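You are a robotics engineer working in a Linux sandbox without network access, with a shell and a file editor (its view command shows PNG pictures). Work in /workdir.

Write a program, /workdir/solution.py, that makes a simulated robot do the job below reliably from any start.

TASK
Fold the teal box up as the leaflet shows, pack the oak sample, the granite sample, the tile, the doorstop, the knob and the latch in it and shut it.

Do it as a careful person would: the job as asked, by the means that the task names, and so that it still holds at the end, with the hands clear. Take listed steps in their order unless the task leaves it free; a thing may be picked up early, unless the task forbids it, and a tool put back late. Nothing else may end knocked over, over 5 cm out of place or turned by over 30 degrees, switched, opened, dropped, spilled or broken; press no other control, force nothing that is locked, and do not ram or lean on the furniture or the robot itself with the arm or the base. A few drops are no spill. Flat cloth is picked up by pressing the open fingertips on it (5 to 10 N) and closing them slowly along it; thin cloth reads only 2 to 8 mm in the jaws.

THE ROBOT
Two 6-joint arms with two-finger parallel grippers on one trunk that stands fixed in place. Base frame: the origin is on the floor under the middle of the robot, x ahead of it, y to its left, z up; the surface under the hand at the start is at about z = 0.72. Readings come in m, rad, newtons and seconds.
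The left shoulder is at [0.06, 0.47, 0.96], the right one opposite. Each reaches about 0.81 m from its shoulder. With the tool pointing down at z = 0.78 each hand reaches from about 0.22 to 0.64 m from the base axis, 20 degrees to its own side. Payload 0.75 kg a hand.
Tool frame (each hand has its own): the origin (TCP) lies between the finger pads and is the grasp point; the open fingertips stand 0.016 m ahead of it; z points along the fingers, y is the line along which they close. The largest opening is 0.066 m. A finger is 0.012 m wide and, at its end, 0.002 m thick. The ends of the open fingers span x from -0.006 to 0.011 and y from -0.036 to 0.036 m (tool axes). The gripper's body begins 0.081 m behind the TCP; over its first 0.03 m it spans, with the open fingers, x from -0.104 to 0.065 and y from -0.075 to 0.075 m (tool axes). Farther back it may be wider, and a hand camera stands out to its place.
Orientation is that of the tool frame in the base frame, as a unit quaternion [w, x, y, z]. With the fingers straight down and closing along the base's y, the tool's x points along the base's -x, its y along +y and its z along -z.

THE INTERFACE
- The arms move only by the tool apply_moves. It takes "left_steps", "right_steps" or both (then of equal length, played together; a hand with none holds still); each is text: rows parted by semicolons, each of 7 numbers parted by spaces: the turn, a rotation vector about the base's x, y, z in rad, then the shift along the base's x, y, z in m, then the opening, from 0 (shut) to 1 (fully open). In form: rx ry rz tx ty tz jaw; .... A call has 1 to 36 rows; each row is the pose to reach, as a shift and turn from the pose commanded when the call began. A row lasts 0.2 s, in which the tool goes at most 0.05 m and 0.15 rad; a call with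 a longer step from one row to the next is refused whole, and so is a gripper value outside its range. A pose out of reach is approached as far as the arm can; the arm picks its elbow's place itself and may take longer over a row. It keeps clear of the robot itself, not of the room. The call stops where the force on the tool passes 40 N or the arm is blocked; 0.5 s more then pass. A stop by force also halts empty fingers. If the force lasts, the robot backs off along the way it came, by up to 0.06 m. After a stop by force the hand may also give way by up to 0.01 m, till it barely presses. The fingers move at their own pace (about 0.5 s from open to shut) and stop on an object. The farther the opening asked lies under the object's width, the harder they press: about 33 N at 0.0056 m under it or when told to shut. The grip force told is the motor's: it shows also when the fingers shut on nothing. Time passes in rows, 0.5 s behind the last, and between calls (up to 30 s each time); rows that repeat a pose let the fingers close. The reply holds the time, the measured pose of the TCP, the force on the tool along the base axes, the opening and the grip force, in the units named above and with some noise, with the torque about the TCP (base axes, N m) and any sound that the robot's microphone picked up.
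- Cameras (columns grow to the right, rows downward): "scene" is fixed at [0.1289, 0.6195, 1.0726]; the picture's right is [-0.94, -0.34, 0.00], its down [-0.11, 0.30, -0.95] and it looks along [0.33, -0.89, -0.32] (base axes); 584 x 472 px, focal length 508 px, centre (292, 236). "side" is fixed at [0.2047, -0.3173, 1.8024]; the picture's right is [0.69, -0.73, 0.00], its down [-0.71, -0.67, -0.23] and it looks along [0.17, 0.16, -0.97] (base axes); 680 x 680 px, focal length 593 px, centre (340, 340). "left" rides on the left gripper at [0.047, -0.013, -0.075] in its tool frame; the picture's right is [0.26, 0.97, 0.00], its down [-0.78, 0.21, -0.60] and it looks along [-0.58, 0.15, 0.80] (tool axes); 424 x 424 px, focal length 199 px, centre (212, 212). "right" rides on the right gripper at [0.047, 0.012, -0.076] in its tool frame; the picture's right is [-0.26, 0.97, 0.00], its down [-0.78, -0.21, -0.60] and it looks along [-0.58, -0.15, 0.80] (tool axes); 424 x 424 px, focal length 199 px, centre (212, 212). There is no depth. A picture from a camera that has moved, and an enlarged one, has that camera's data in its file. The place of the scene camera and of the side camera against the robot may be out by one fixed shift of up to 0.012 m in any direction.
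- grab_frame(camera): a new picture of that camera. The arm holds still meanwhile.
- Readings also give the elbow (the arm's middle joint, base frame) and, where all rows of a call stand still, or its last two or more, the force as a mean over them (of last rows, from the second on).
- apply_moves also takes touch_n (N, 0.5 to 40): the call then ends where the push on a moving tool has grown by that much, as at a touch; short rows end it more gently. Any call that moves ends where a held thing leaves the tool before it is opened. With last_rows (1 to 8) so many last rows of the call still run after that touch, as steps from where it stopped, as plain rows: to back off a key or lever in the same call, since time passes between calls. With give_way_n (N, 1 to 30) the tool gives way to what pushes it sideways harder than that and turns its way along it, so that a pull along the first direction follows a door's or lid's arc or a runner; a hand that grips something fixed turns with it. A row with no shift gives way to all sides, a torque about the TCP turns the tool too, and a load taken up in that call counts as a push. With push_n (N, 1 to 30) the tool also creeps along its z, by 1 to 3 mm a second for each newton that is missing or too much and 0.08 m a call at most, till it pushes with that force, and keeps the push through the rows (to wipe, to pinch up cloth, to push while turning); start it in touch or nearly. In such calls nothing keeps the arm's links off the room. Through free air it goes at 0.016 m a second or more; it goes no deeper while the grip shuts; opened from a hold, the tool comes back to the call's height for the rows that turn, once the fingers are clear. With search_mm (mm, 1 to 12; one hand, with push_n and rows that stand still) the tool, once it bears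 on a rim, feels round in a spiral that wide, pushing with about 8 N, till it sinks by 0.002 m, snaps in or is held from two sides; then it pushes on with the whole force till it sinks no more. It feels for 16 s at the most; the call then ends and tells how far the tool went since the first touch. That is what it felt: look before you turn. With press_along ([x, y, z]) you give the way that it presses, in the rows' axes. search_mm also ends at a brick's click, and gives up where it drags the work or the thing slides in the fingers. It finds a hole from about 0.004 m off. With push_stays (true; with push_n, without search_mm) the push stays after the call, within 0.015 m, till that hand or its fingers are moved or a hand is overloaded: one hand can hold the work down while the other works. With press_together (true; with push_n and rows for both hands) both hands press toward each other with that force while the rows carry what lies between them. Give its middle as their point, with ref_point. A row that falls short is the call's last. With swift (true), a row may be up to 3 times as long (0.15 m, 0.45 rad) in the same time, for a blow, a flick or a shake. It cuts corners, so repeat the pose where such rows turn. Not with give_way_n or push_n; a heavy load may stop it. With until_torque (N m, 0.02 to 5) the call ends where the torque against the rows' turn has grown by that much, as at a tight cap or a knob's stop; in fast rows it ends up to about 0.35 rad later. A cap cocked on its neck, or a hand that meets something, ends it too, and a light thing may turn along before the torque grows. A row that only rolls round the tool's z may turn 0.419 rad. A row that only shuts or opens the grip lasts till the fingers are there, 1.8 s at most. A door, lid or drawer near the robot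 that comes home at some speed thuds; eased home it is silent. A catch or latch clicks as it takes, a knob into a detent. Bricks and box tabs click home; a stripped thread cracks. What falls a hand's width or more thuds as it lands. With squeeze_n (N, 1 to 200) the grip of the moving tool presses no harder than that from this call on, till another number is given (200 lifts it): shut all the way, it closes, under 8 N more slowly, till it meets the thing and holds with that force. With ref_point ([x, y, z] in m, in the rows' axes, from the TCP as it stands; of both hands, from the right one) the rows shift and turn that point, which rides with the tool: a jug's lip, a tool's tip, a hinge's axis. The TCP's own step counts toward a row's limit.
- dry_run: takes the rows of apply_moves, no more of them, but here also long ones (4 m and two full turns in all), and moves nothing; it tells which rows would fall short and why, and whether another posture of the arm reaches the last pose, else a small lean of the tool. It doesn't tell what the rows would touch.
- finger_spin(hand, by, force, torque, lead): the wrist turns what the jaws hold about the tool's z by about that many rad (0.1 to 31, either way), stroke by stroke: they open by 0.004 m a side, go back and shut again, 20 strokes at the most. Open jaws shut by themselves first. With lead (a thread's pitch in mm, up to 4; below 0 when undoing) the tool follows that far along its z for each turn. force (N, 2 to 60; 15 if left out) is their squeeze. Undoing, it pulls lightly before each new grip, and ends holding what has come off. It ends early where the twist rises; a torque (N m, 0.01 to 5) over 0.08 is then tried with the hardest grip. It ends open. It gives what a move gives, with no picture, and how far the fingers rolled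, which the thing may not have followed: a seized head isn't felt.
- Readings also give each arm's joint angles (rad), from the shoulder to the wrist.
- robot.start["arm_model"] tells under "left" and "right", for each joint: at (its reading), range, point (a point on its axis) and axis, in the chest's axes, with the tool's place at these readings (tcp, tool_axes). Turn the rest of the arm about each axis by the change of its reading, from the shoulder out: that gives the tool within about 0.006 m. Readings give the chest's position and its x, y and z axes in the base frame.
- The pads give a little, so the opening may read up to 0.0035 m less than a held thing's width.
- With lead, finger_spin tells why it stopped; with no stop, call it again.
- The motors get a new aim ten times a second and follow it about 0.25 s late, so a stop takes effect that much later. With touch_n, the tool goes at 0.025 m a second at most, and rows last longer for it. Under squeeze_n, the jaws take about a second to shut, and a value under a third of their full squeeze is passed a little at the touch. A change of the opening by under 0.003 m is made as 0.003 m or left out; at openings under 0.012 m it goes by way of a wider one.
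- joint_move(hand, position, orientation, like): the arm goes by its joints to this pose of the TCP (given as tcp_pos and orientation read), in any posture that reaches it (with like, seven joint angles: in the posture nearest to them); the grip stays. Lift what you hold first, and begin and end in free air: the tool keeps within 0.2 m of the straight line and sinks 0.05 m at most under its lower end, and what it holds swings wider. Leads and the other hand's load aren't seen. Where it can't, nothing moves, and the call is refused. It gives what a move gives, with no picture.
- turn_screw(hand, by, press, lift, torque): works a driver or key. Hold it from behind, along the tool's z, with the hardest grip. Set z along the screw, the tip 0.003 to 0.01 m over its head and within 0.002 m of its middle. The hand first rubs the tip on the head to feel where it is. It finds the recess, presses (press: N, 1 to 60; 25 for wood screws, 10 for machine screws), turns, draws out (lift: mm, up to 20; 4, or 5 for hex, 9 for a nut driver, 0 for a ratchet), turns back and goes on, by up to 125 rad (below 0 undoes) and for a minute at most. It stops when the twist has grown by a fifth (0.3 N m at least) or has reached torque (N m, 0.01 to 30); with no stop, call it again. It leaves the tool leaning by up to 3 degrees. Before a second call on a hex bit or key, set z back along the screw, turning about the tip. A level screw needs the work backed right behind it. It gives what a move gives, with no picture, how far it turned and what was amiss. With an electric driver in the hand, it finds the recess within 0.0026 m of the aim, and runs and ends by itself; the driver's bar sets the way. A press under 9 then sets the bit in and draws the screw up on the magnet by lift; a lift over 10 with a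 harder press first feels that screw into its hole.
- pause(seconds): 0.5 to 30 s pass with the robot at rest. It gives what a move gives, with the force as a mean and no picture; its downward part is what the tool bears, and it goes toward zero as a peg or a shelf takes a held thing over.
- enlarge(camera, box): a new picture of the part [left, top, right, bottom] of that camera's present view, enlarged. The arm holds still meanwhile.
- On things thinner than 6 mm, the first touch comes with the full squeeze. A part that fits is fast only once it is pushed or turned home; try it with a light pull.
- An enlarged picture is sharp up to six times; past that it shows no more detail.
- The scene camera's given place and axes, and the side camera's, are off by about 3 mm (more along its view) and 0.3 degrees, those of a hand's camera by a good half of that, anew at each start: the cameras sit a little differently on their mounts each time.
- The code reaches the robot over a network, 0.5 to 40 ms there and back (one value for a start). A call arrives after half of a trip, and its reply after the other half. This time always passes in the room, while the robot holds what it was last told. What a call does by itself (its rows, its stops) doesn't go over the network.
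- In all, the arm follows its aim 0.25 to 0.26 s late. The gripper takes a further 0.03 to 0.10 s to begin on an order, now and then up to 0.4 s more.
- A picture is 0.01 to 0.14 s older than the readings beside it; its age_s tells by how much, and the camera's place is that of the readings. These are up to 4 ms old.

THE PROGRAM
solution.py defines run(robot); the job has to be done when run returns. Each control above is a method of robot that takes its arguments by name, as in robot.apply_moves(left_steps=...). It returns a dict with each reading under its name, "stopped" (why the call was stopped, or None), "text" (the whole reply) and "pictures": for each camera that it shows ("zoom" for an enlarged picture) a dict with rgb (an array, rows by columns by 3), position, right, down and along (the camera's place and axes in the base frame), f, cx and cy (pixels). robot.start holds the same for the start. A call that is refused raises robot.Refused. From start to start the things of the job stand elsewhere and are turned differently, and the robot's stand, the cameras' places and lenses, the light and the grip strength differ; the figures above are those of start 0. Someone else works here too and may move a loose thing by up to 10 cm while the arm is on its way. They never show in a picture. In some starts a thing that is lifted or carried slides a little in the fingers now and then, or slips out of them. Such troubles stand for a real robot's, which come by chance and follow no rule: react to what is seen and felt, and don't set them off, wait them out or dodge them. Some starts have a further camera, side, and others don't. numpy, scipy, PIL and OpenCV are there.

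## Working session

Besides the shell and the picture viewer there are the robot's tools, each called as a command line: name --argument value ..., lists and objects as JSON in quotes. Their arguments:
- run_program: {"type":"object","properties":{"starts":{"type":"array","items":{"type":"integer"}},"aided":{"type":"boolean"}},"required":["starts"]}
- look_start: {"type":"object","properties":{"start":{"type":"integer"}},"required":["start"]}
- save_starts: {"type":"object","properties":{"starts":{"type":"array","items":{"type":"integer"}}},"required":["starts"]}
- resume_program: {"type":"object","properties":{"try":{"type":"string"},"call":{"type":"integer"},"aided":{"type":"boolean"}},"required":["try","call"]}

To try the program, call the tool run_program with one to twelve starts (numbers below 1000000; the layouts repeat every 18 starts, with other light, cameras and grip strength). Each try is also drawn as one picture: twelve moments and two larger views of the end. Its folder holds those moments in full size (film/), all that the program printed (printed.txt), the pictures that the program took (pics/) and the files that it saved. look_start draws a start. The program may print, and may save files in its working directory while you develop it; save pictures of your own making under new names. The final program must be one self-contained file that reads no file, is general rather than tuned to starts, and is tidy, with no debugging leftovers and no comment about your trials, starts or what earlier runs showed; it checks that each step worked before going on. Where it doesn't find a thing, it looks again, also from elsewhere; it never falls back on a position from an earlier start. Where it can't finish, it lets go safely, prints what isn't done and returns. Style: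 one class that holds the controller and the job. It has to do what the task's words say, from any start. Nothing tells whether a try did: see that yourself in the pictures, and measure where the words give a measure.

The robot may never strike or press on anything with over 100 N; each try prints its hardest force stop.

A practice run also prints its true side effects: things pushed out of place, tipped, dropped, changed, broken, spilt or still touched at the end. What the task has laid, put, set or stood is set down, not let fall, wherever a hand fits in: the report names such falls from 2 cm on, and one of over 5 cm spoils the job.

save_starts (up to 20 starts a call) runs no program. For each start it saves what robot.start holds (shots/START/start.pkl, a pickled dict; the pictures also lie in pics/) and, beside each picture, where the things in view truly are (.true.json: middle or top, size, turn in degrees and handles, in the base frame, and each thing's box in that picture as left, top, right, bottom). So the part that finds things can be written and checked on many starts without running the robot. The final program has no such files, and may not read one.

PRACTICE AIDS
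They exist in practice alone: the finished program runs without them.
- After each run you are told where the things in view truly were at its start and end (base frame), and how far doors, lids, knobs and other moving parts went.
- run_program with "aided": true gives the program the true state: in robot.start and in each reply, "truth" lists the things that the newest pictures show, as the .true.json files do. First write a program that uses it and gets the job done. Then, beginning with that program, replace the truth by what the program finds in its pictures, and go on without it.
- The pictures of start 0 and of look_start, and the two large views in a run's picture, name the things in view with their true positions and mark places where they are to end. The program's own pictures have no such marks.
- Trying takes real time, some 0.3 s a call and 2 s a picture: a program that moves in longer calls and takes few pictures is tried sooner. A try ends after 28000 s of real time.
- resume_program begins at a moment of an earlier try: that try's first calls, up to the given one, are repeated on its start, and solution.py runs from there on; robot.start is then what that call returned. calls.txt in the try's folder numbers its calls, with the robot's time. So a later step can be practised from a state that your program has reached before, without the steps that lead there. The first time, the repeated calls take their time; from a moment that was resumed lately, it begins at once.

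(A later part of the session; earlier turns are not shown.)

View /tmp/a.png

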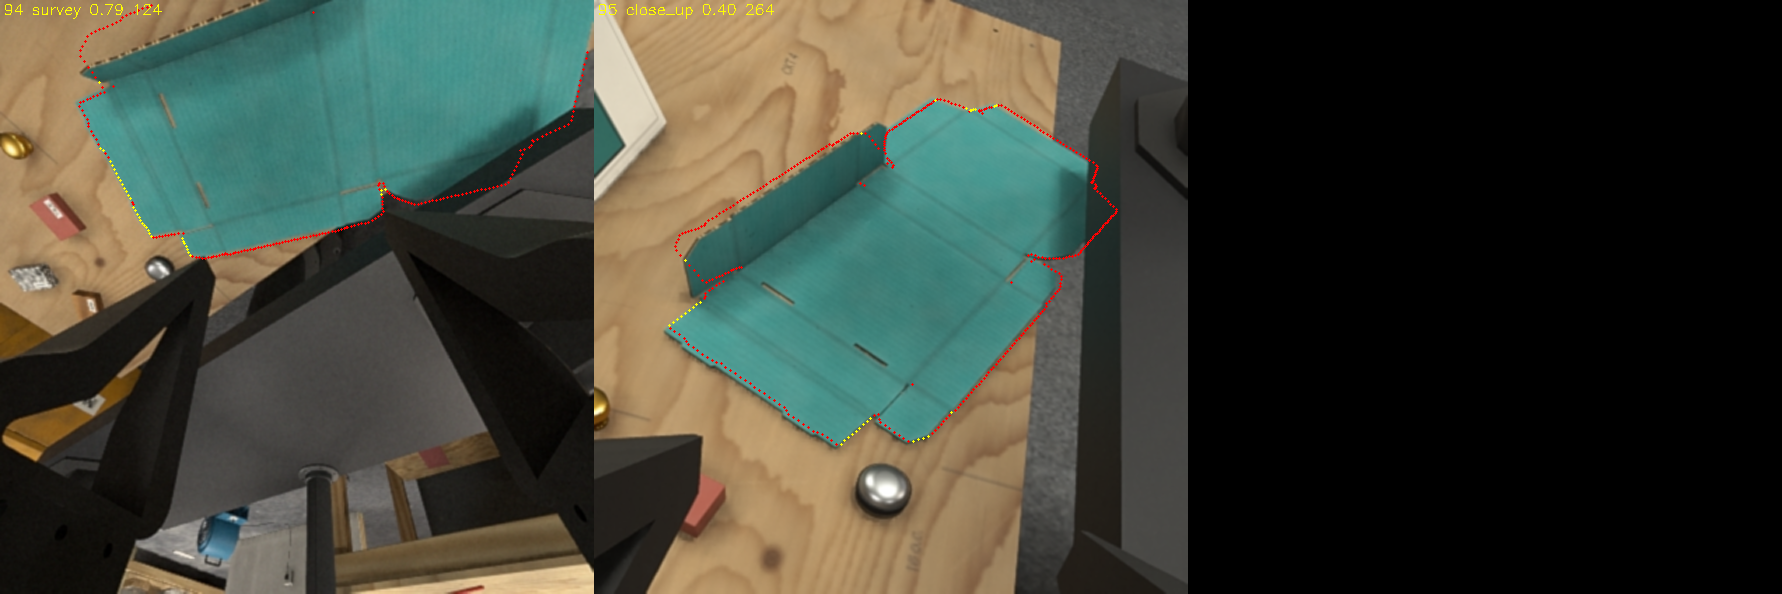

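```bash
cd /workdir/dev && for r in 51 40 48 53; do echo "== $r"; cut -c1-210 ../runs/075_start$r/steps.txt | grep -vE "^(The box|END)" | sed -E 's/ (fe[+-] 8[0-9]\/90)//g; s/ a\[[01]\.[0-9]+ [01]\.[0-9]+\]//g' | awk 'NR>9' | cut -c1-150; done
```

```text
== 51
348 start_front  w2.1 >[350 -380 0] (366 err[-1 2 -0] be+ 98/91) w2.1 (382 err[-1 3 -0]  a[0.92 0.92 0.92 0.98]) | front 25
382 raise_front  w3.6 w2.9 | rim 23
400 raise_front  w3.1 w2.6 | 
419 raise_front  w3.9 w2.6 | 
439 raise_front  w4.4 w2.9 | 
457 raise_front  w4.2 w3.1 (475 err[0 3 0] rim 16/24) | front 30
475 curl_rim  w2.3 | rim 55
490 roll_in  w2.1 >[330 -100 -8] (507 err[0 1 -0]  a[0.92 0.92 0.92 0.93]) w21.6 w24.7 w17.4 w20.5 w11.7 w9.1 w8.8 <click, click> | s+ 89 inner 99 fro
554 start_back  w8.6 | back 15
570 pack  latc:r[2 4 0] w19.2 | lid -4
591 pack  gran:l[2 -2 0] w41.6 | 
pack did not work: the knob is not where it was
613 pack  w3.1 >[340 -20 0] things tile[2 0 3] door[2 1] oak [1 1 1] knob[1 0] gran[3 0 -0] latc[4 1 0] | 
653 pack  door:l[-1 -1] w42.9 | 
671 pack  tile:l[1 0 -1] w41.3 | 
691 pack  knob:l[5 -5] w27.8 | 
712 pack  oak :l[0 1 2] w41.1 | 
734 pack  oak :l[0 1 1] w41.1 | 
751 pack  oak :l[3 2 1] w41.1 | 
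776 bend_wing w+ w2.9 >[340 -240 8] w4.2 | back 22 w+ 89 tuck -7
809 bend_wing w- w2.9 | w- 89
824 bend_tuck  w2.1 | tuck 74
840 swing_lid  things knob[1 1] tile[1 0 -0] door[3 0] gran[1 1 1] latc[2 1 -0] oak [1 1 0] (867 err[1 1 0] w+ 101/89 tuck 56/88) | back 88 lid 92 tuc
== 40
275 start_front  w2.0 | front 26
291 raise_front  w2.0 >[330 -320 0] w6.6 w3.1 | front 42
326 curl_rim  w2.4 | front 33 rim 56
341 roll_in  gran:l[-1 1 -0] w41.4 latc:l[-4 -1 -1] w19.1 w2.0 >[330 -100 0] w21.1 w24.2 w18.0 w21.6 w13.9 w9.2 w8.8 <click, click> | front 90 rim 80 
440 start_back  w8.6 | back 24
456 pack  gran:l[-1 3 1] w41.4 | 
475 pack  tile:l[-2 1 1] w41.4 | 
pack did not work: the latch lies elsewhere now
498 pack  latc:l[2 3 0] things latc[1 6 1] door[2 2] knob[0 3] oak [0 1 5] tile[0 1 3] gran[1 1 1] | 
513 pack  w3.1 >[330 -40 0] door:r[4 4] w40.3 | 
550 pack  knob:l[1 -2] w31.0 | 
573 pack  latc:l[1 3 1] w19.1 | 
593 pack  oak :r[-1 2 0] w41.4 | 
621 bend_wing w+ w2.9 >[410 -220 0] w2.6 | w+ 90 tuck -8
653 bend_wing w- w2.6 (668 err[3 2 1] lid 4/-4 w- 103/90) | w- 90
668 bend_tuck  w2.2 (684 err[1 2 1] lid 7/-1 w- 102/90) | lid -1 tuck 74
swing lid did not work: the box is not where it was
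684 swing_lid  things door[3 -1] tile[1 0 3] gran[3 1 2] knob[2 0] latc[2 -1 1] oak [1 -1 1] (698 err[1 1 1] w- 103/90) | 
698 swing_lid  w2.9 (713 err[1 3 1] w- 103/90) w2.9 (728 err[1 2 1] w- 103/90) things door[3 -0] tile[1 1 4] gran[3 1 0] knob[3 1] latc[2 -1 -0] oak [
== 48
257 start_front  w2.0 (271 err[11 6 1] ) | fe- 84 front 24
271 raise_front  w2.0 >[370 -320 8] (285 err[11 6 1] ) w5.9 w3.2 (305 err[12 6 1] ) | front 36 rim 8
305 curl_rim  w2.3 (322 err[12 6 1] ) | front 29 rim 52 inner 6
322 roll_in  door:l[9 2] w42.6 w2.0 >[320 -120 0] (361 err[11 5 1] rim 43/52 inner 16/6 a[0.90 0.90 0.90 0.99]) w8.6 w8.6 w8.5 <click, click> (394 err
394 start_back  w8.5 (408 err[9 5 1] ) | back 18
408 pack  latc:l[2 2 2] w19.1 | lid -3
428 pack  w2.1 >[320 -60 0] (445 err[9 7 1] ) gran:l[6 7 1] w41.3 | 
467 pack  knob:l[2 5] w30.9 | 
488 pack  w2.7 >[350 -20 0] (507 err[9 7 1] ) door:l[3 2] w42.3 | 
529 pack  oak :r[9 9 2] w41.0 | 
pack did not work: a pose was out of reach
549 pack  tile:l[6 9 2] (566 err[9 5 1] ) things tile[-2 11 11] door[11 6] knob[9 6] oak [8 5 2] latc[11 5 1] gran[8 4 1] | 
pack did not work: a pose was out of reach
578 pack  tile:l[5 9 2] (593 err[9 5 1] ) things tile[-2 11 10] door[12 6] knob[10 7] oak [8 5 2] latc[11 5 1] gran[8 4 1] | 
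605 pack  tile:l[5 9 2] w43.7 (633 err[8 5 1] ) | 
633 bend_wing w+ w2.9 >[360 -60 8] (648 err[9 5 1] ) w2.9 (662 err[9 5 1] ) | tuck -8 w+ 89
662 bend_wing w- w2.5 (678 err[10 7 1] ) | w- 90
678 bend_tuck  w2.0 (694 err[8 7 1] tuck -35/74) | tuck 74
bend tuck did not work: the right hand holds 0.0 mm
694 bend_tuck  w0.0 (707 err[10 7 1] ) | 
707 swing_lid  w2.9 >[370 -100 16] (724 err[9 6 1] ) w2.9 >[370 -100 16] (740 err[9 6 1] ) things knob[12 7] tile[10 4 2] door[11 7] oak [9 6 3] latc[
== 53
251 start_front  w1.8 | front 26
267 raise_front  w1.8 >[420 -340 8] (281 err[-3 0 0] ) w5.8 w3.2 | front 46
301 curl_rim  w2.2 | rim 56 front 39
roll in did not work: the left hand holds 0.0 mm
318 roll_in  door:l[0 -1] w42.8 oak :l[-2 -2 1] w0.0 (353 err[-2 0 1] rim 2/56 inner 56/1) things tile[-5 -1 0] latc[-3 -3 0] gran[-4 -2 1] door[-4 -2
roll in did not work: stopped in row 1 (left hand): the force on the tool passed its limit at 40 N (the readings are from after the stop); the command
360 roll_in  oak :l[-1 -2 1] w41.0 w1.8 >[410 -60 -8] (399 err[-3 2 0] rim 2/56 inner 55/1 a[0.93 0.93 0.93 0.82 0.97 0.97]) w8.3 w8.3 <click, click> 
434 start_back  w1.8 >[420 -100 8] w8.3 (466 err[-4 0 -0] ) | back 25
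466 pack  tile:l[-2 -1 -0] w41.4 | 
486 pack  w1.8 >[390 0 0] (503 err[2 3 0] be- 102/90 fe+ 77/90 lid 7/-2 a[0.89 0.89 0.89 0.89]) w1.8 >[390 0 0] (517 err[2 2 0] be- 102/90 fe+ 77/90 l
534 pack  latc:l[-5 -3 -1] w19.1 | 
556 pack  w2.2 >[390 0 0] (572 err[2 -1 -0] fe- 75/90 be- 102/90 fe+ 74/90 a[0.82 0.82 0.82 0.85]) w2.2 >[390 0 0] (592 err[-1 0 -0] fe- 76/90 be- 0/9
614 pack  gran:l[-3 0 1] w41.4 | 
633 pack  knob:l[-1 -2] w29.2 (658 err[2 3 -0] fe- 79/90 be- 102/90 fe+ 77/90 lid 6/-3 a[0.87 0.87 0.87 0.87]) | 
658 bend_wing w+ w2.5 (673 err[1 1 -0] fe- 79/90 be- 102/90 fe+ 77/90 back 17/25 lid 6/-3 a[0.88 0.88 0.88 0.90]) | tuck -4 w+ 89
673 bend_wing w- w2.9 >[410 0 0] (687 err[1 2 0] fe- 79/90 be- 101/90 fe+ 77/90 back 17/25 lid 6/-3 a[0.91 0.91 0.91 0.91]) w2.2 (703 err[4 3 0] fe- 7
703 bend_tuck  w1.8 (718 err[4 6 1] be- 103/90 back 10/26 w- 103/90 lid 17/-1 tuck 60/74 a[0.92 0.93 0.92 0.94]) | tuck 74
swing lid did not work: the box is not where it was
718 swing_lid  w2.9 >[430 -140 16] (734 err[-3 1 1] w- 106/90 lid 14/-1 w+ 100/89 a[0.92 0.92 0.92 0.99]) things tile[-2 0 1] door[1 1] knob[1 0] oak 
748 swing_lid  w2.9 (761 err[-2 1 -0] w- 112/90 lid 13/-1 w+ 103/89) w2.5 (778 err[-2 1 0] w- 112/90 lid 12/-1 w+ 103/89) things tile[-2 0 1] do
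```

```bash
cd /workdir/dev; ls; wc -l g.py v.py w.py i.py c.py l.py j.py p.py s.py r.py dv.py; cat mk
```

```text
c.py
cal.py
cal2.py
cal3.py
dry
dv.py
fake.py
fl
g.py
i.py
j.py
l.py
last
lay.py
layouts.pkl
mk
mont.py
o.py
old
p.py
r.py
s.py
show.py
st.py
sub.py
t1.py
t2.py
t3.py
t4.py
t5.py
t6.py
t7.py
t8.py
t9.py
v.py
w.py
ws.py
x_probe.py
x_slip.py
x_swing.py
x_truth.py
   297 g.py
   192 v.py
   129 w.py
   152 i.py
   397 c.py
   183 l.py
   274 j.py
   164 p.py
   183 s.py
     4 r.py
   117 dv.py
  2092 total
#!/bin/bash
# mk final | mk dev [stop-steps] [run-number call]
cd /workdir/dev; CORE="g.py v.py w.py i.py c.py l.py j.py p.py s.py"
if [ "$1" = final ]; then cat $CORE r.py > ../solution.py
else cat $CORE dv.py > ../solution.py; echo "STOP='$2'" >> ../solution.py
  if [ -n "$3" ]; then echo "STATE='$(cat $(ls -d ../runs/$3* | head -1)/state_$4.txt)'" >> ../solution.py; else echo "STATE=None" >> ../solution.py; fi
fi
python3 -m py_compile ../solution.py
```

```bash
cd /workdir/dev; cat l.py
```

```text
    # ------------------------------------------------------------ looking
    def state(self):
        return np.r_[self.place, [self.bends[name] for name in NAMES], self.arms['left'].errors, self.arms['right'].errors]

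    def adopt(self, state):
        self.place, self.bends = state[PLACE], dict(zip(NAMES, state[BENDS]))
        if self.bends['front'] > 75:  # the front wall stays upright only when it is rolled in
            self.bends.update(rim=LOCKED['rim'], inner=LOCKED['inner'])

    def view(self, hand, part=None):
        """A picture by a hand's camera, or an enlarged one of a part of its view."""
        reply = self.robot.grab_frame(camera=hand) if part is None else self.robot.enlarge(camera=hand, box=part)
        view = make_view(self.read(reply)['pictures'][hand if part is None else 'zoom'], hand, self.arms[hand].q)
        set_camera(view, self.arms[hand].errors)
        return view

    def close_up(self, hand):
        """An enlarged picture of the part of a hand's view that holds the box."""
        arm = self.arms[hand]
        lens = SimpleNamespace(hand=hand, q=arm.q, **arm.lens)
        set_camera(lens, arm.errors)
        pixels = project(lens, apply(self.box, rim_points(self.bends)))
        size = min(arm.fingers.shape)
        half = np.clip(np.ptp(pixels, axis=0).max() / 2 + 25, 40, size / 2)
        middle = np.clip((pixels.min(0) + pixels.max(0)) / 2, half, size - half)
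        return self.view(hand, [int(value) for value in (*middle - half, *middle + half)])

    def point_at(self, hand, tips, target, across, rolls=ROLLS):
        """Hold an open hand at `tips`, pointing at a target; its picture's width lies along the heading `across`."""
        along = (target - tips) / np.linalg.norm(target - tips)
        side = np.cross(turn('z', across)[:3, 0], along)
        side /= np.linalg.norm(side)
        frame = shift(*tips)
        frame[:3, :3] = np.c_[side, np.cross(along, side), along]
        if self.room(hand, frame[None], rolls) < 3:
            return False
        distance, angle = gap(self.hand(hand), frame @ self.arms[hand].roll)
        if distance > 30 or angle > 6 or self.arms[hand].width < OPEN - 2:
            self.approach(hand, [frame], OPEN, BASE, rolls)
        return True

    def watch(self, hand, aside=0.0):
        """Hold a hand well away on its own side, looking at the box."""
        target = vec(*apply(self.box, vec(0, -40, 0))[:2], TABLE + 20)
        y = max(self.place[1] + 430, 180) if hand == 'left' else min(self.place[1] - 430, -400)
        for x in (340 + aside, 380, 420):
            if self.point_at(hand, vec(x, y, TABLE + 310), target, 0):
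                return
        self.park(hand)

    def overlook(self, hand, target, aside=0.0):
        """Hold a hand high over a point of the table, or as near there as it gets."""
        out = target[:2] + (aside - 30, 0) - SHOULDER[hand][:2]
        for reach in (460, 420, 380, 340):
            tips = SHOULDER[hand][:2] + out * min(1, reach / np.linalg.norm(out))
            if self.point_at(hand, vec(max(tips[0], 270), tips[1], TABLE + 330), vec(*target[:2], TABLE), self.place[2] + 90):
                return

    def survey(self, expected=None):
        """Look at the box with both hands, from elsewhere too if need be; the bends named may have changed so."""
        loose, earlier, guess = expected or {}, self.state(), self.state()
        guess[BENDS] = [loose.get(name, self.bends[name]) for name in NAMES]
        for aside in (0, 90, -60):
            for hand in HANDS:
                self.rise(hand, max(self.height(), self.height(**loose)) + 45)
            self.watch('left', aside)
            self.overlook('right', apply(self.box, vec(0, -50, 0)), aside)
            views = [self.view('right'), self.view('left') if aside else self.close_up('left')]
            found = max((match(views, start, loose, (42, 42, 12)) for start in (guess, earlier)),
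                        key=lambda result: result.merit)
            for start, names, ranges in ((guess, loose, (150, 150, 42)), (None, NAMES[1:], (24, 24, 6))):
                if found.agreement < 0.93:
                    start = np.r_[found.state[:BENDS.stop], guess[BENDS.stop:]] if start is None else start
                    found = max(found, match(views, start, names, ranges), key=lambda result: result.merit)
            if found.agreement > 0.85:
                return self.adopt(found.state)
        raise Stuck('the box is not to be made out')

    def place_from(self, hand):
        """The box's place as one hand sees it from afar."""
        return match([self.close_up(hand)], self.state(), ('lid',), (24, 24, 6)).state[PLACE]

    def check_box(self, hand, held=0.0):
        """The state as one hand sees it from just over the work, past a thing of radius `held` that it holds."""
        view, guess, tips = self.view(hand), self.state(), self.hand(hand)[:3, 3]
        size = 1.3 * held * view.f / np.linalg.norm(tips - view.camera[:3, 3])
        cv2.circle(view.shows, project(view, tips).astype(int), int(size), 0, -1)
        spread = spreads((1.5, 1.5, 0.4), [name != 'floor' for name in NAMES], np.zeros(12))
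        state = fit([view], guess, guess, spread, (8, 5, 3, 2, 2))[0]
        (fine, _), (rough, count) = (agreement([view], state_frames(state), slack) for slack in (3, 15))
        if max(fine, rough) < 0.65 and count > 15 and all(np.linalg.norm(tips - spot) > 12 for spot in self.doubts):
            self.doubts.append(tips)  # a view that has misled once is not heeded again
            raise Slip('the box is not where it was')
        return state

    def glance(self, hand):
        self.adopt(self.check_box(hand))

    def spot(self, hand, name):
        """Find a thing again in one hand's view; its turn is given nearest to the one known."""
        known, view = self.things[name], prepare(self.view(hand), self.arms[hand].fingers)
        found = find_things([view], [name], known[:2] - 62, known[:2] + 62)
        if name not in found:
            raise Slip('the %s is not where it was' % name)
        place, kind = found[name], KINDS[name]
        while abs(place[2] - known[2]) > 90:
            place[:2] += 2 * kind.hold * turn('z', place[2])[:2, 0]
            place[2] -= np.copysign(180, place[2] - known[2])
        if kind.round:
            place[2] = known[2]
        self.things[name] = place
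        return place

    def calibrate(self, hand):
        """Learn an arm's errors from pictures of the flat blank, taken in many postures."""
        arm, views = self.arms[hand], []
        side = 1 if hand == 'left' else -1
        outline = apply(self.box, rim_points(self.bends))
        for i, (x, y, height, lean_x, lean_y) in enumerate(CALIBRATION_SPOTS):
            tips = vec(x, side * y, TABLE + height)
            ahead = tips + height * vec(lean_x, -side * lean_y, -1)
            target = outline[np.linalg.norm(outline - ahead, axis=1).argmin()].copy()
            target[2] = min(target[2], tips[2] - 0.7 * np.linalg.norm((target - tips)[:2]))
            if self.point_at(hand, tips, target, 90 * (i % 2), ROLLS[i // 2 % 2:][:1]) \
                    or self.point_at(hand, tips, target, 90 * (i % 2)):
                views.append(self.view(hand))
        grey = usual_grey(views)
        arm.lens, arm.fingers = dict(mount=views[0].mount, f=views[0].f, centre=views[0].centre), finger_mask(grey)
        return [prepare(view, arm.fingers) for view in views], mount_shift(views[0], grey)

    def get_ready(self):
        """Find the blank, learn the arms' errors on it, and find the leaflet, the table and the things."""
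        self.park('left')
        self.find_blank()
        prior = np.r_[self.place, np.zeros(len(self.state()) - 3)]
        spread, views = spreads((50, 50, 20), 0, UNKNOWN_ARM), []
        for hand in ('right', 'left'):
            more, (mount, misfit) = self.calibrate(hand)
            self.park(hand)
            if misfit < 0.7 and np.abs(mount).max() < 12:
                prior[ERRORS[hand]][6:9], spread[ERRORS[hand]][6:9] = mount, 0.6
            views += more
            state, offsets = fit(views, self.state(), prior, spread, (40, 30, 20, 12, 8, 5, 3, 2, 2))
            self.place = state[PLACE]
            for name, arm in self.arms.items():
                arm.errors = state[ERRORS[name]]
                arm.offset = arm.errors[:6]
            if agreement(more, state_frames(state))[0] < 0.85:
                raise Stuck('the %s hand does not make out the blank' % hand)
        self.leaflet = on_table(find_leaflet([view for view in views if view.hand == 'right'])[0])
        self.table = table_map(views + self.look_for_things(views))

    def find_blank(self):
        for y in (-250, -50, -450):
            self.point_at('right', vec(340, min(y, -150), TABLE + 340), vec(400, y, TABLE), 90)
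            view = self.view('right')
            self.place = search_place([view], self.bends, vec(400, y + 50, 0), (200, 300, 80), (25, 25, 8))
            state = fit([view], self.state(), self.state(), spreads((100, 100, 30), 0, UNKNOWN_ARM), (25, 15, 8, 5, 3))[0]
            share, count = agreement([view], state_frames(state))
            if share > 0.85 and count > 80:
                self.place, self.arms['right'].errors = state[PLACE], state[ERRORS['right']]
                return
        raise Stuck('the blank is not to be seen')

    def look_for_things(self, earlier=()):
        """Look the tray and the table over, and again from elsewhere, till every thing has been found."""
        x, y, _ = self.place
        views, tray = [], [(('right', x - 40, y), ('right', x + 60, y))] * int(self.locked)
        for spots in (*tray, *SEARCH_SPOTS):
            for hand, *target in spots:
                self.park(HANDS[hand == 'left'])
                self.overlook(hand, vec(*target))
                views.append(prepare(self.view(hand), self.arms[hand].fingers))
            found = find_things([*earlier, *views], LOOKS, vec(150, min(y - 130, -450)), vec(800, 520))
            if len(found) == len(KINDS):
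                break
        for name, place in found.items():
            self.note_place(name, place)
        missing = [name for name in KINDS if name not in found and name not in self.packed]
        if missing:
            raise Stuck('not to be seen: ' + ', '.join(missing))
        return views
```

```bash
cd /workdir/dev; cat w.py
```

```text
TABLE_GRID = grid_of(range(-450, 451, 15), range(-750, 451, 15), [0])


def search_place(views, bends, around, ranges, steps):
    """The place, on a grid round a guess, at which the box covers the most teal and the least wood."""
    places = around + grid_of(*(np.arange(-r, r + 1, s) for r, s in zip(ranges, steps)))
    scores = -np.linalg.norm((places - around) / ranges, axis=1)
    for view in views:
        eye = apply(inverse(on_table(around)), view.camera[:3, 3])
        reach = pierce(np.array(list(folded(bends).values())), eye, TABLE_GRID - eye).min(0)
        met = np.isfinite(reach)
        points = eye + reach[met, None] * (TABLE_GRID[met] - eye)
        merit = cv2.GaussianBlur(view.shows, (0, 0), 2)
        for part in np.array_split(np.arange(len(places)), len(places) // 500 + 1):
            scores[part] += pick(merit, project(view, apply(on_table(places[part]), points))).sum(1)
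    return places[scores.argmax()]


def spreads(place, bends, arms):
    """Expected errors of a state; `arms` gives those of the joints and of the cameras' mounts."""
    return np.maximum(np.r_[place, np.broadcast_to(bends, len(NAMES)), arms, arms], 1e-6)


UNKNOWN_ARM = np.r_[[0.02] * 6, 2.0, 2.0, 3.5, [0.003] * 3]
KNOWN_ARM = np.r_[[0.0015] * 3, [0.003] * 3, [0.0] * 6]
# Fingertips' x, sideways distance and height, and how the hand leans ahead and inward.
CALIBRATION_SPOTS = ((340, 220, 330, 0, 0), (440, 100, 220, -0.5, 0.5), (300, 30, 200, 0.6, 0), (450, 330, 200, 0, -0.6),
                     (290, 380, 200, 0.6, 0.3), (400, 150, 130, 0, 0.7), (330, 0, 150, -0.3, -0.6), (470, 200, 260, -0.8, 0))
FINGER_CORNERS = np.array([(6.5, -33.0, 0.0), (6.5, 33.0, 0.0)])


def usual_grey(views):
    """What stays dark in all of a hand's pictures is its own fingers."""
    return np.percentile([view.image.sum(2) for view in views], 70, axis=0).astype(np.float32)


def finger_mask(grey):
    dark = cv2.morphologyEx((grey < 0.5 * np.median(grey[:100])).astype(np.uint8), cv2.MORPH_OPEN, np.ones((3, 3)))
    dark[:130] = 0
    return cv2.dilate(dark, np.ones((3, 3))) > 0


def mount_shift(view, grey):
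    """How far a hand camera sits from where it is said to, told by the corners of the open fingertips."""
    corners = apply(inverse(view.mount), FINGER_CORNERS)
    rows, offsets = [], []
    window = grid_of(np.arange(-18, 18, 0.25), np.arange(-18, 18, 0.25))
    for corner, inward in zip(corners, (1, -1)):
        pixels = view.centre + view.f * corner[:2] / corner[2] + window
        levels = pick(grey, pixels[None])[0]
        dark = levels < np.percentile(levels, [3, 70]).mean()
        found = pixels[dark][(pixels[dark] @ vec(inward * 0.7 - 0.25 * np.sign(view.mount[1, 3]), -1)).argmax()]
        across = np.c_[np.eye(2), -(found - view.centre) / view.f]
        rows.append(across)
        offsets.append(across @ corner)
    found, misfit = np.linalg.lstsq(np.concatenate(rows), np.concatenate(offsets))[:2]
    return found, np.sqrt(misfit[0])


def agreement(views, frames, slack=3):
    """Of the outline's points that can be judged, the share with teal inside and wood outside; and their number."""
    sides = [np.zeros((0, 2))]
    for view in views:
        edges = teal_edges(view, frames, inside=False)
        if len(edges.points):
            reaches = np.maximum(2 * edges.scale, slack)[:, None] * (-1, 1)
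            sides.append(pick(view.shows, edges.pixels[:, None] + reaches[..., None] * edges.normals[:, None]))
    sides = np.concatenate(sides)
    judged = sides[np.all(np.abs(sides) > 0.6, axis=1)]
    return ((judged[:, 0] > judged[:, 1] + 1).sum() + 1) / (len(judged) + 1), len(judged)


def merit(views, frames):
    """How well panels at these frames explain the views, by the teal that they cover and by their edges."""
    total = 0.0
    for view in views:
        total += PROBE_STEP ** 2 * view.probed @ np.isfinite(pierce(frames, view.camera[:3, 3], view.probes).min(0))
        edges = teal_edges(view, frames)
        if len(edges.points):
            lines = edges.pixels[:, None] + np.arange(-2, 5)[:, None] * edges.normals[:, None]
            teal, shows = pick(view.teal, lines), pick(view.shows, lines)
            fall = np.clip((teal[:, :2].max(1) - teal[:, 2:5].min(1)) / 0.14, 0, 1) * (teal[:, 0] > 0.1)
            total += 30 * (edges.scale * (np.abs(shows[:, 6]) > 0.6)) @ (fall - 0.4)
    return total


PROBE_STEP = 4


def probe(view, place):
    """Choose the pixels by which `merit` judges a view."""
    pixels = grid_of(*(range(2, size, PROBE_STEP) for size in view.teal.shape[::-1]))
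    shows = pick(view.shows, pixels[None])[0]
    x, y, _ = apply(inverse(on_table(place)), on_level(view, pixels)).T
    keep = (np.abs(shows) > 0.5) & (np.abs(x) < 300) & (y > -620) & (y < 330)
    view.probes, view.probed = sight(view, pixels[keep]), shows[keep]


def scan(views, state, name):
    """Set one bend to the angle that explains the views best."""
    index = BENDS.start + NAMES.index(name)
    angles = np.r_[state[index], np.arange(0, 105, 4.0)]
    trials = np.tile(state, (len(angles), 1))
    trials[:, index] = angles
    scores = [merit(views, state_frames(trial)) for trial in trials] - 0.5 * np.abs(angles - state[index])
    return trials[scores.argmax()]


def match(views, guess, loose, ranges):
    """Find the box near a guessed state, in which the loose bends may be quite wrong."""
    for view in views:
        set_camera(view, guess[ERRORS[view.hand]])
    state, bends = guess.copy(), np.array([20.0 if name in loose else 1.5 for name in NAMES])
    spread = spreads((30, 30, 10), bends * (np.arange(len(NAMES)) > 0), KNOWN_ARM)
    spread[ERRORS[views[0].hand]] /= 3
    state[PLACE] = search_place(views, dict(zip(NAMES, guess[BENDS])), guess[PLACE], ranges, np.divide(ranges, 6))
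    prior = state.copy()
    state = fit(views, state, prior, spread, (14, 10, 6, 4))[0]
    for view in views:
        probe(view, state[PLACE])
    for name in NAMES:
        if name in loose:
            state = scan(views, state, name)
    prior[BENDS] = np.where(bends > 5, state[BENDS], prior[BENDS])
    state = fit(views, state, prior, spread, (5, 3, 2, 2))[0]
    return SimpleNamespace(state=state, merit=merit(views, state_frames(state)),
                           agreement=agreement(views, state_frames(state))[0])
```

```bash
cd /workdir/dev; cat s.py; cat dv.py
```

```text
    # ------------------------------------------------------------ shutting
    def bend_flap(self, path, back):
        """Bend a flap of the lid far over, hold it there, and let it come back along a second path."""
        self.make_room([('right', path())])
        frames = self.take_hold(path, 34)
        self.grip('right', 1.5, 9)
        self.move('right', frames[2:], twist=7)
        self.wait(25)
        self.move('right', back, twist=7)
        self.jaws('right', 26)
        self.move('right', back[-1] @ shift(z=-45))

    @staticmethod
    def wing_grip(wing, back, angle, lid=-2.0):
        """The hand comes along a wing's hinge from the lid's end; toward the end it turns, to keep off the lid."""
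        hinge = crease(wing, {'back': back, 'lid': lid})
        way = -np.sign(PANELS[wing].hinge[1, 1])
        return facing(hinge, angle, 33, way * 57) @ turn('y', -way * (87 - angle / 11))

    def wing_path(self, wing):
        rest = self.bends[wing]
        first = self.wing_grip(wing, self.bends['back'], rest, self.bends['lid'])
        first[:3, :3] = self.wing_grip(wing, 28, rest)[:3, :3]
        return [first @ shift(z=-50), first] + [self.wing_grip(wing, 35, angle) for angle in sweep(rest, 168)]

    def bend_wing(self, wing):
        back = [self.wing_grip(wing, 35, angle) for angle in sweep(150, 95)] + [self.wing_grip(wing, 22, 95)]
        self.make_room([('right', path) for path in (*map(self.wing_path, WINGS), self.tuck_path())])
        self.bend_flap(lambda: self.wing_path(wing), back)

    def tuck_path(self):
        rest = max(self.bends['tuck'], 15)
        first, hinge = facing(crease('tuck', self.bends), rest, 20), crease('tuck', {'back': 24})
        return [first @ shift(z=-50), first] + [facing(hinge, angle, 20) for angle in sweep(rest, 126)]

    def bend_tuck(self):
        self.bend_flap(self.tuck_path, [facing(crease('tuck', {'back': 24}), angle, 20) for angle in sweep(120, 75)])

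    @staticmethod
    def on_lid(back, lid, out, angle, off, width=0.0):
        """The hand points from `angle`, with a fingertip `off` the lid's outer face and `out` from its hinge."""
        tip = crease('lid', {'back': back}) @ turn('y', -lid) @ shift(out, 0, -CARD / 2 - off)
        return facing(shift(0, tip[1, 3], tip[2, 3]) @ turn('z', -90), angle, 0, off=-width / 2)

    def fork_path(self, lid):
        return [self.on_lid(90, max(lid + more, least), out, max(lid + more, least) + lean, off, FORK)
                for more, least, out, lean, off in FORKING]

    def tuck_in(self, path):
        """One finger draws the tuck flap in behind the front wall, while the other presses the lid shut."""
        for part in (path[:1], path[1:-2], path[-2], path[-1]):
            self.move('right', part, step=10, twist=4)
            if (self.hand('right') - self.aim('right'))[2, 3] > 12:
                raise Slip('a flap of the lid has caught on a wall')
        self.move('right', path[-1], push=6)
        self.move('right', shift(y=5) @ path[-1], step=2)
        self.wait(15)
        self.move('right', shift(z=80) @ path[-1], push=0)

    def spread_side(self, side):
        """Lean a side wall outward, to make way for a wing."""
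        rooms = {key: self.room('right', self.box @ [handle @ shift(z=-50), handle])
                 for key, handle in self.handles().items() if key[0] == side}
        if rooms and max(rooms.values()) > 0:
            with self.holding_side(max(rooms, key=rooms.get), ()):
                self.wait(1)

    def swing_lid(self):
        """Push the back wall up and the lid over, so that its wings slide down inside the side walls, and shut it."""
        swing, fork = [self.on_lid(*key, 2) for key in SWINGING], self.fork_path(66)[1:]
        for side in SIDES if self.attempt else ():
            self.spread_side(side)
        self.make_room([('right', swing + fork)])
        self.look_for_things()
        if self.things:
            raise Slip('the lid would not clear the ' + ' and the '.join(self.things))
        self.watch('left')
        self.approach('right', swing + fork, 0)
        self.glance('right')
        before = self.place_from('left')
        self.move('right', swing[1:-2], step=15, twist=5)
        self.bends.update(back=90, lid=50)
        pushed = np.linalg.norm((self.place_from('left') - before)[:2])
        if pushed + gap(self.hand('right'), self.aim('right'))[0] > 16:
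            self.move('right', swing[-4:-7:-1], step=15, twist=5)
            self.bends.update(back=35, lid=15)
            raise Slip('a wing has caught on a side wall')
        self.move('right', swing[-2:], step=15, twist=5)
        self.arms['right'].jaw = FORK
        self.move('right', self.on_lid(90, 66, 182, 66, 1, FORK), step=10)
        self.tuck_in(fork)

    def press_lid(self):
        """Shut a lid that stands ajar."""
        self.approach('right', self.fork_path(min(self.bends['lid'], 70)), FORK)
        self.glance('right')
        self.tuck_in(self.fork_path(min(self.bends['lid'], 70))[1:])

    # ------------------------------------------------------------ the job
    def next_step(self):
        """What is to be done next, with what, and the bends that it should leave; none once the box is shut."""
        bends = self.bends
        if bends['back'] > 70 and bends['lid'] > 52:
            shut = bends['back'] + bends['lid'] > 177 and bends['tuck'] > 40
            return None if shut else (self.press_lid, (), SHUT)
        flat = [ear for ear in EARS if bends[PANELS[ear].parent] < 70]
        if flat:
            ear = max(flat, key=lambda name: bends[name] + bends[PANELS[name].parent])
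            side = PANELS[ear].parent
            if bends[side] > RAISED:
                return self.stand_side, (side,), {side: 82, ear: bends[ear]}
            if bends[ear] > TIPPED:
                return self.raise_side, (ear,), {side: 24, ear: bends[ear]}
            ear = self.handiest_ear(flat)
            return self.tip_ear, (ear,), {ear: 23}
        if bends['front'] < 75:
            return self.front_step()
        if not self.locked:
            return self.lock_front, (), LOCKED
        if bends['back'] + 0.8 * bends['lid'] < 7:
            return self.start_back, (), {'back': 15, 'lid': -2}
        if self.things:
            return self.pack, (), None
        for wing in WINGS:
            if bends[wing] < 85 - 2 * self.tries['bend wing', (wing,), len(KINDS)] and bends['tuck'] < 40:
                return self.bend_wing, (wing,), {wing: 85, 'back': 21, 'lid': -3, 'tuck': min(bends['tuck'], 74) - 5}
        if bends['tuck'] < 55:
            return self.bend_tuck, (), {'tuck': 74, 'back': 21, 'lid': -3}
        return self.swing_lid, (), SHUT

    def front_step(self):
        bends = self.bends
        if bends['rim'] + bends['inner'] > 35 and bends['front'] > 20:
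            return self.roll_in, (), LOCKED
        if bends['front'] > 33:
            return self.curl_rim, (), {'front': 43, 'rim': 52}
        if bends['front'] > RAISED:
            return self.raise_front, (), {'front': 47, 'rim': 0, 'front ear+': 88, 'front ear-': 88}
        for mark in '-+':
            ears = tuple(ear for ear in EARS if ear[-1] == mark and bends[ear] < 75)
            if ears:
                return self.turn_ears, ears, {'side' + mark: 82, **dict.fromkeys(ears, 89)}
        return self.start_front, (), {'front': 25, 'front ear-': 88, 'side-': 82}

    def perform(self, action, arguments, bends):
        """Do one step and look at what came of it."""
        try:
            action(*arguments)
            if bends or not self.things:
                self.survey(bends)
            return
        except (Slip, self.robot.Refused) as trouble:
            print('%s did not work: %s' % (action.__name__.replace('_', ' '), trouble))
        for _ in range(3):
            with contextlib.suppress(Slip, self.robot.Refused):
                self.let_go()
                self.survey(bends)
                if self.handling or action == self.pack:
                    self.look_for_things()
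                    self.handling = False
                return
        raise Stuck('the hands do not get to where they can see the box')

    def work(self):
        try:
            self.get_ready()
            while step := self.next_step():
                task = step[0].__name__.replace('_', ' '), step[1], len(self.packed)
                self.attempt = self.tries[task]
                self.tries[task] += 1
                if self.attempt >= MOST_TRIES:
                    raise Stuck('%s keeps failing' % task[0])
                self.perform(*step)
            print('The box is folded, packed and shut.')
        except (Stuck, Slip, self.robot.Refused) as trouble:
            left = [name for name in KINDS if name not in self.packed]
            print('Not done (%s): the box is %s; not packed: %s.' % (
                trouble, 'not shut' if self.locked else 'neither folded up nor shut', ', '.join(left) or 'nothing'))
            self.let_go()
        for hand in HANDS:
            with contextlib.suppress(Slip, self.robot.Refused):
                self.park(hand)


import pickle,base64,zlib,time,traceback,builtins
np.set_printoptions(precision=1, suppress=True, linewidth=200)
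TN={'front wall':'front','wall top':'rim','inner wall':'inner','back wall':'back','lid':'lid','lid flap':'tuck'}
for a_,m_ in(('left','+'),('right','-')): TN.update({a_+' side':'side'+m_,a_+' front ear':'front ear'+m_,a_+' back ear':'back ear'+m_,a_+' lid wing':'wing'+m_})
def short(n): return n.replace('front e','fe').replace('back e','be').replace('ar','').replace('side','s').replace('wing','w')
def S(a,k=0): return ' '.join(('%.'+str(k)+'f')%x for x in np.ravel(a)).replace('-0 ','0 ')
FULL=open('full.txt','w')
def log(*a): builtins.print(*a,file=FULL,flush=True)
STEPS=open('steps.txt','w')
def step(*a): builtins.print(*a,file=STEPS,flush=True); log(*a)
def print(*a): builtins.print(NOW[0],*a); step(*a)
NOW=[0]
class Counting:
    def __init__(s,r,n): s.r=r; s.n=n; s.start=r.start; s.Refused=r.Refused
    def __getattr__(s,k):
        def f(**kw):
            out=getattr(s.r,k)(**kw); s.n+=1; return out
        return f
class Dev(BoxPacker):
    tb=None; rec=[]; stop_at=None; line=''
    def read(s,r):
        super().read(r)
        if s.tb is None: s.tb={}; s.shown={}; s.tbox=None; s.tt={}
        for t in r.get('truth',[]) or []:
            t['t']=r.get('t')
            if 'now' in t: s.tb[TN[t['name'][9:]]]=t['now']
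            elif t['name']=='teal box': s.tbox=t
            elif t['name'] in KINDS: s.tt[t['name']]=t
        for l in r.get('text','').split('\n'):
            if l.startswith('heard'): log('   !',l[:100]); s.line+=' <'+l[7:30]+'>'
        if r.get('stopped'): log('   STOP',r['stopped'])
        if 'out of reach' in r.get('text',''): log('   REACH',[l[:200] for l in r['text'].split('\n') if 'reach' in l],{h:S(a.q,2)+' want '+S(a.want,2) for h,a in s.arms.items()})
        s.t=r.get('t',0); s.F={h:r.get(h+'_force',(0,0,0)) for h in HANDS}
        return r
    def tplace(s): t=s.tbox; return vec(t['centre'][0]*1e3,t['centre'][1]*1e3,t['yaw']%360-180) if t else s.place
    def tthing(s,n): t=s.tt[n]; return vec(t['centre'][0]*1e3,t['centre'][1]*1e3,t.get('yaw',0))
    def changed(s):
        ch={short(n):v for n,v in s.tb.items() if abs(v-s.shown.get(n,0))>1.5}; s.shown.update({n:v for n,v in s.tb.items() if short(n) in ch})
        out=' '.join('%s %.0f'%x for x in ch.items())
        for n in s.packed:
            if n in s.tt and s.tt[n].get('t')==s.tbox.get('t'):
                p=apply(inverse(on_table(s.tplace())),vec(*s.tthing(n)[:2],0))[:2]
                if np.linalg.norm(p-s.shown.get(n,0))>3: s.shown[n]=p; out+=' %s(%s)'%(n[:4],S(p))
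        return out
    def wrong(s,k=4): return ' '.join('%s %.0f/%.0f'%(short(n),s.bends[n],v) for n,v in s.tb.items() if abs(v-s.bends[n])>k)
    def note(s,text,hand):
        a=s.arms[hand]; B=inverse(s.box); e=(B@s.hand(hand)-B@s.aim(hand))[:3,3]; d=B[:3,:3]@np.r_[(s.tplace()-s.place)[:2],0]
        log(f"    {s.robot.n} {hand[0]} {text} w{a.width:.1f} e[{S(e)}] F[{S(B[:3,:3]@s.F[hand])}] box[{S([d[0],d[1],s.tplace()[2]-s.place[2],s.tbox['tilt'] if s.tbox else 0])}]",s.changed())
    def move(s,hand,*a,**k):
        try: super().move(hand,*a,**k)
        finally: s.note('move',hand)
    def jaws(s,hand,width,*a,**k):
        if k.get('squeeze',99)<7: w=super().jaws(hand,width,*a,**k); s.note('jaws %d soft'%width,hand); return w
        w=super().jaws(hand,width,*a,**k); s.note('jaws %d'%width,hand)
        if width==0: s.line+=' w%.1f'%w
        return w
    def wait(s,t): super().wait(t); s.note('wait','right')
    def view(s,hand,part=None):
        v=super().view(hand,part); s.rec.append(dict(n=s.robot.n,hand=hand,q=v.q,zoom=part is not None,state=s.state(),tb=dict(s.tb),tplace=s.tplace(),tt={n:s.tthing(n) for n in s.tt},by=traceback.extract_stack()[-2].name)); return v
    def glance(s,hand):
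        p=s.place.copy()
        try: super().glance(hand)
        finally: log('   %d glance by[%s] err[%s]'%(s.robot.n,S(s.place-p,1),S(s.place-s.tplace(),1)),s.wrong(2.5))
    def spot(s,hand,name):
        p=s.things[name].copy(); r=super().spot(hand,name)
        e=r-s.tthing(name) if name in s.tt else r*0; e[2]=(e[2]+90)%180-90
        log('   %d spot %s by[%s] err[%s]'%(s.robot.n,name,S(r-p,1),S(e,1))); s.line+=' %s:%s[%s]'%(name[:4],hand[0],S(e[:2 if KINDS[name].round else 3])); return r
    def survey(s,expected=None):
        p=s.place.copy(); MATCH.clear(); s.rec.append(dict(survey=expected,state=s.state()))
        try: super().survey(expected)
        finally:
            e=s.place-s.tplace(); log('   %d survey at[%s] by[%s] err[%s] agree[%s]'%(s.robot.n,S(s.place),S(s.place-p),S(e,1),S(MATCH,2)),s.wrong(2.5))
            if np.abs(e).max()>3 or s.wrong(7) or len(MATCH)>2: s.line+=' (%d err[%s] %s a[%s])'%(s.robot.n,S(e),s.wrong(7),S(MATCH,2))
    def place_from(s,hand):
        p=super().place_from(hand); log('   place_from',S(p-s.place,1),S(p-s.tplace(),1)); return p
    def slide(s,p):
        super().slide(p); s.line+=' >[%s]'%S(s.place)
    def look_for_things(s,*a):
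        try: return super().look_for_things(*a)
        finally:
            out=[]
            for n,p in s.thing_places().items():
                e=p-s.tthing(n) if n in s.tt else p*0; e[2]=(e[2]+90)%180-90; out.append('%s[%s]'%(n[:4],S(e[:2 if KINDS[n].round else 3])))
            s.line+=' things '+' '.join(out)
    def get_ready(s):
        if STATE:
            s.__dict__.update(pickle.loads(zlib.decompress(base64.b64decode(STATE)))); s.robot.n=s.calls; s.rec=[]
            if 'FRESH' in STOP:
                s.tb=None; s.read(s.robot.start)
                for h in HANDS: s.lose_track(h); s.arms[h].jaw=s.arms[h].width
                s.survey({n:s.bends[n] for n in WINGS+('tuck','back','lid')}); print('fresh',s.place,s.wrong(0))
            return
        super().get_ready()
        step(s.robot.n,'ready [%s] err[%s] leaflet[%s]'%(S(s.place),S(s.place-s.tplace(),1),S(s.leaflet[:2,3])),s.line)
    def perform(s,action,args,bends):
        s.calls=NOW[0]=s.robot.n; s.line=''; before=dict(s.tb or s.bends); est=dict(s.bends)
        keep={k:v for k,v in s.__dict__.items() if k not in('robot','rec')}
        open('state_%d.txt'%s.calls,'wb').write(base64.b64encode(zlib.compress(pickle.dumps(keep))))
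        name=action.__name__+' '+','.join(map(short,args))
        if s.stop_at and action.__name__ in s.stop_at: raise SystemExit
        log('==',s.calls,name)
        try: super().perform(action,args,bends)
        finally:
            now=s.tb or s.bends
            step(s.calls,name+s.line,'|',' '.join('%s %.0f'%(short(n),v) for n,v in now.items() if abs(v-before.get(n,0))>3))
MATCH=[]; match0=match
def match(*a):
    r=match0(*a); MATCH.append(r.agreement); return r
def run(robot):
    b=Dev(Counting(robot,0)); b.stop_at=STOP
    try: b.work()
    except SystemExit: pass
    finally:
        pickle.dump(dict(rec=b.rec,fingers={h:getattr(a,'fingers',None) for h,a in b.arms.items()}),open('log.pkl','wb'))
        print('END calls',b.robot.n,'t %.0f cpu %.0f'%(b.t,time.process_time()),{n[:4]:S(apply(inverse(on_table(b.tplace())),vec(*b.tthing(n)[:2],b.tt[n]['centre'][2]*1e3))) for n in b.tt if n in b.packed},' '.join('%s %.0f'%(short(n),b.tb.get(n,0)) for n in('front','back','lid','tuck','wing+','wing-')))
```

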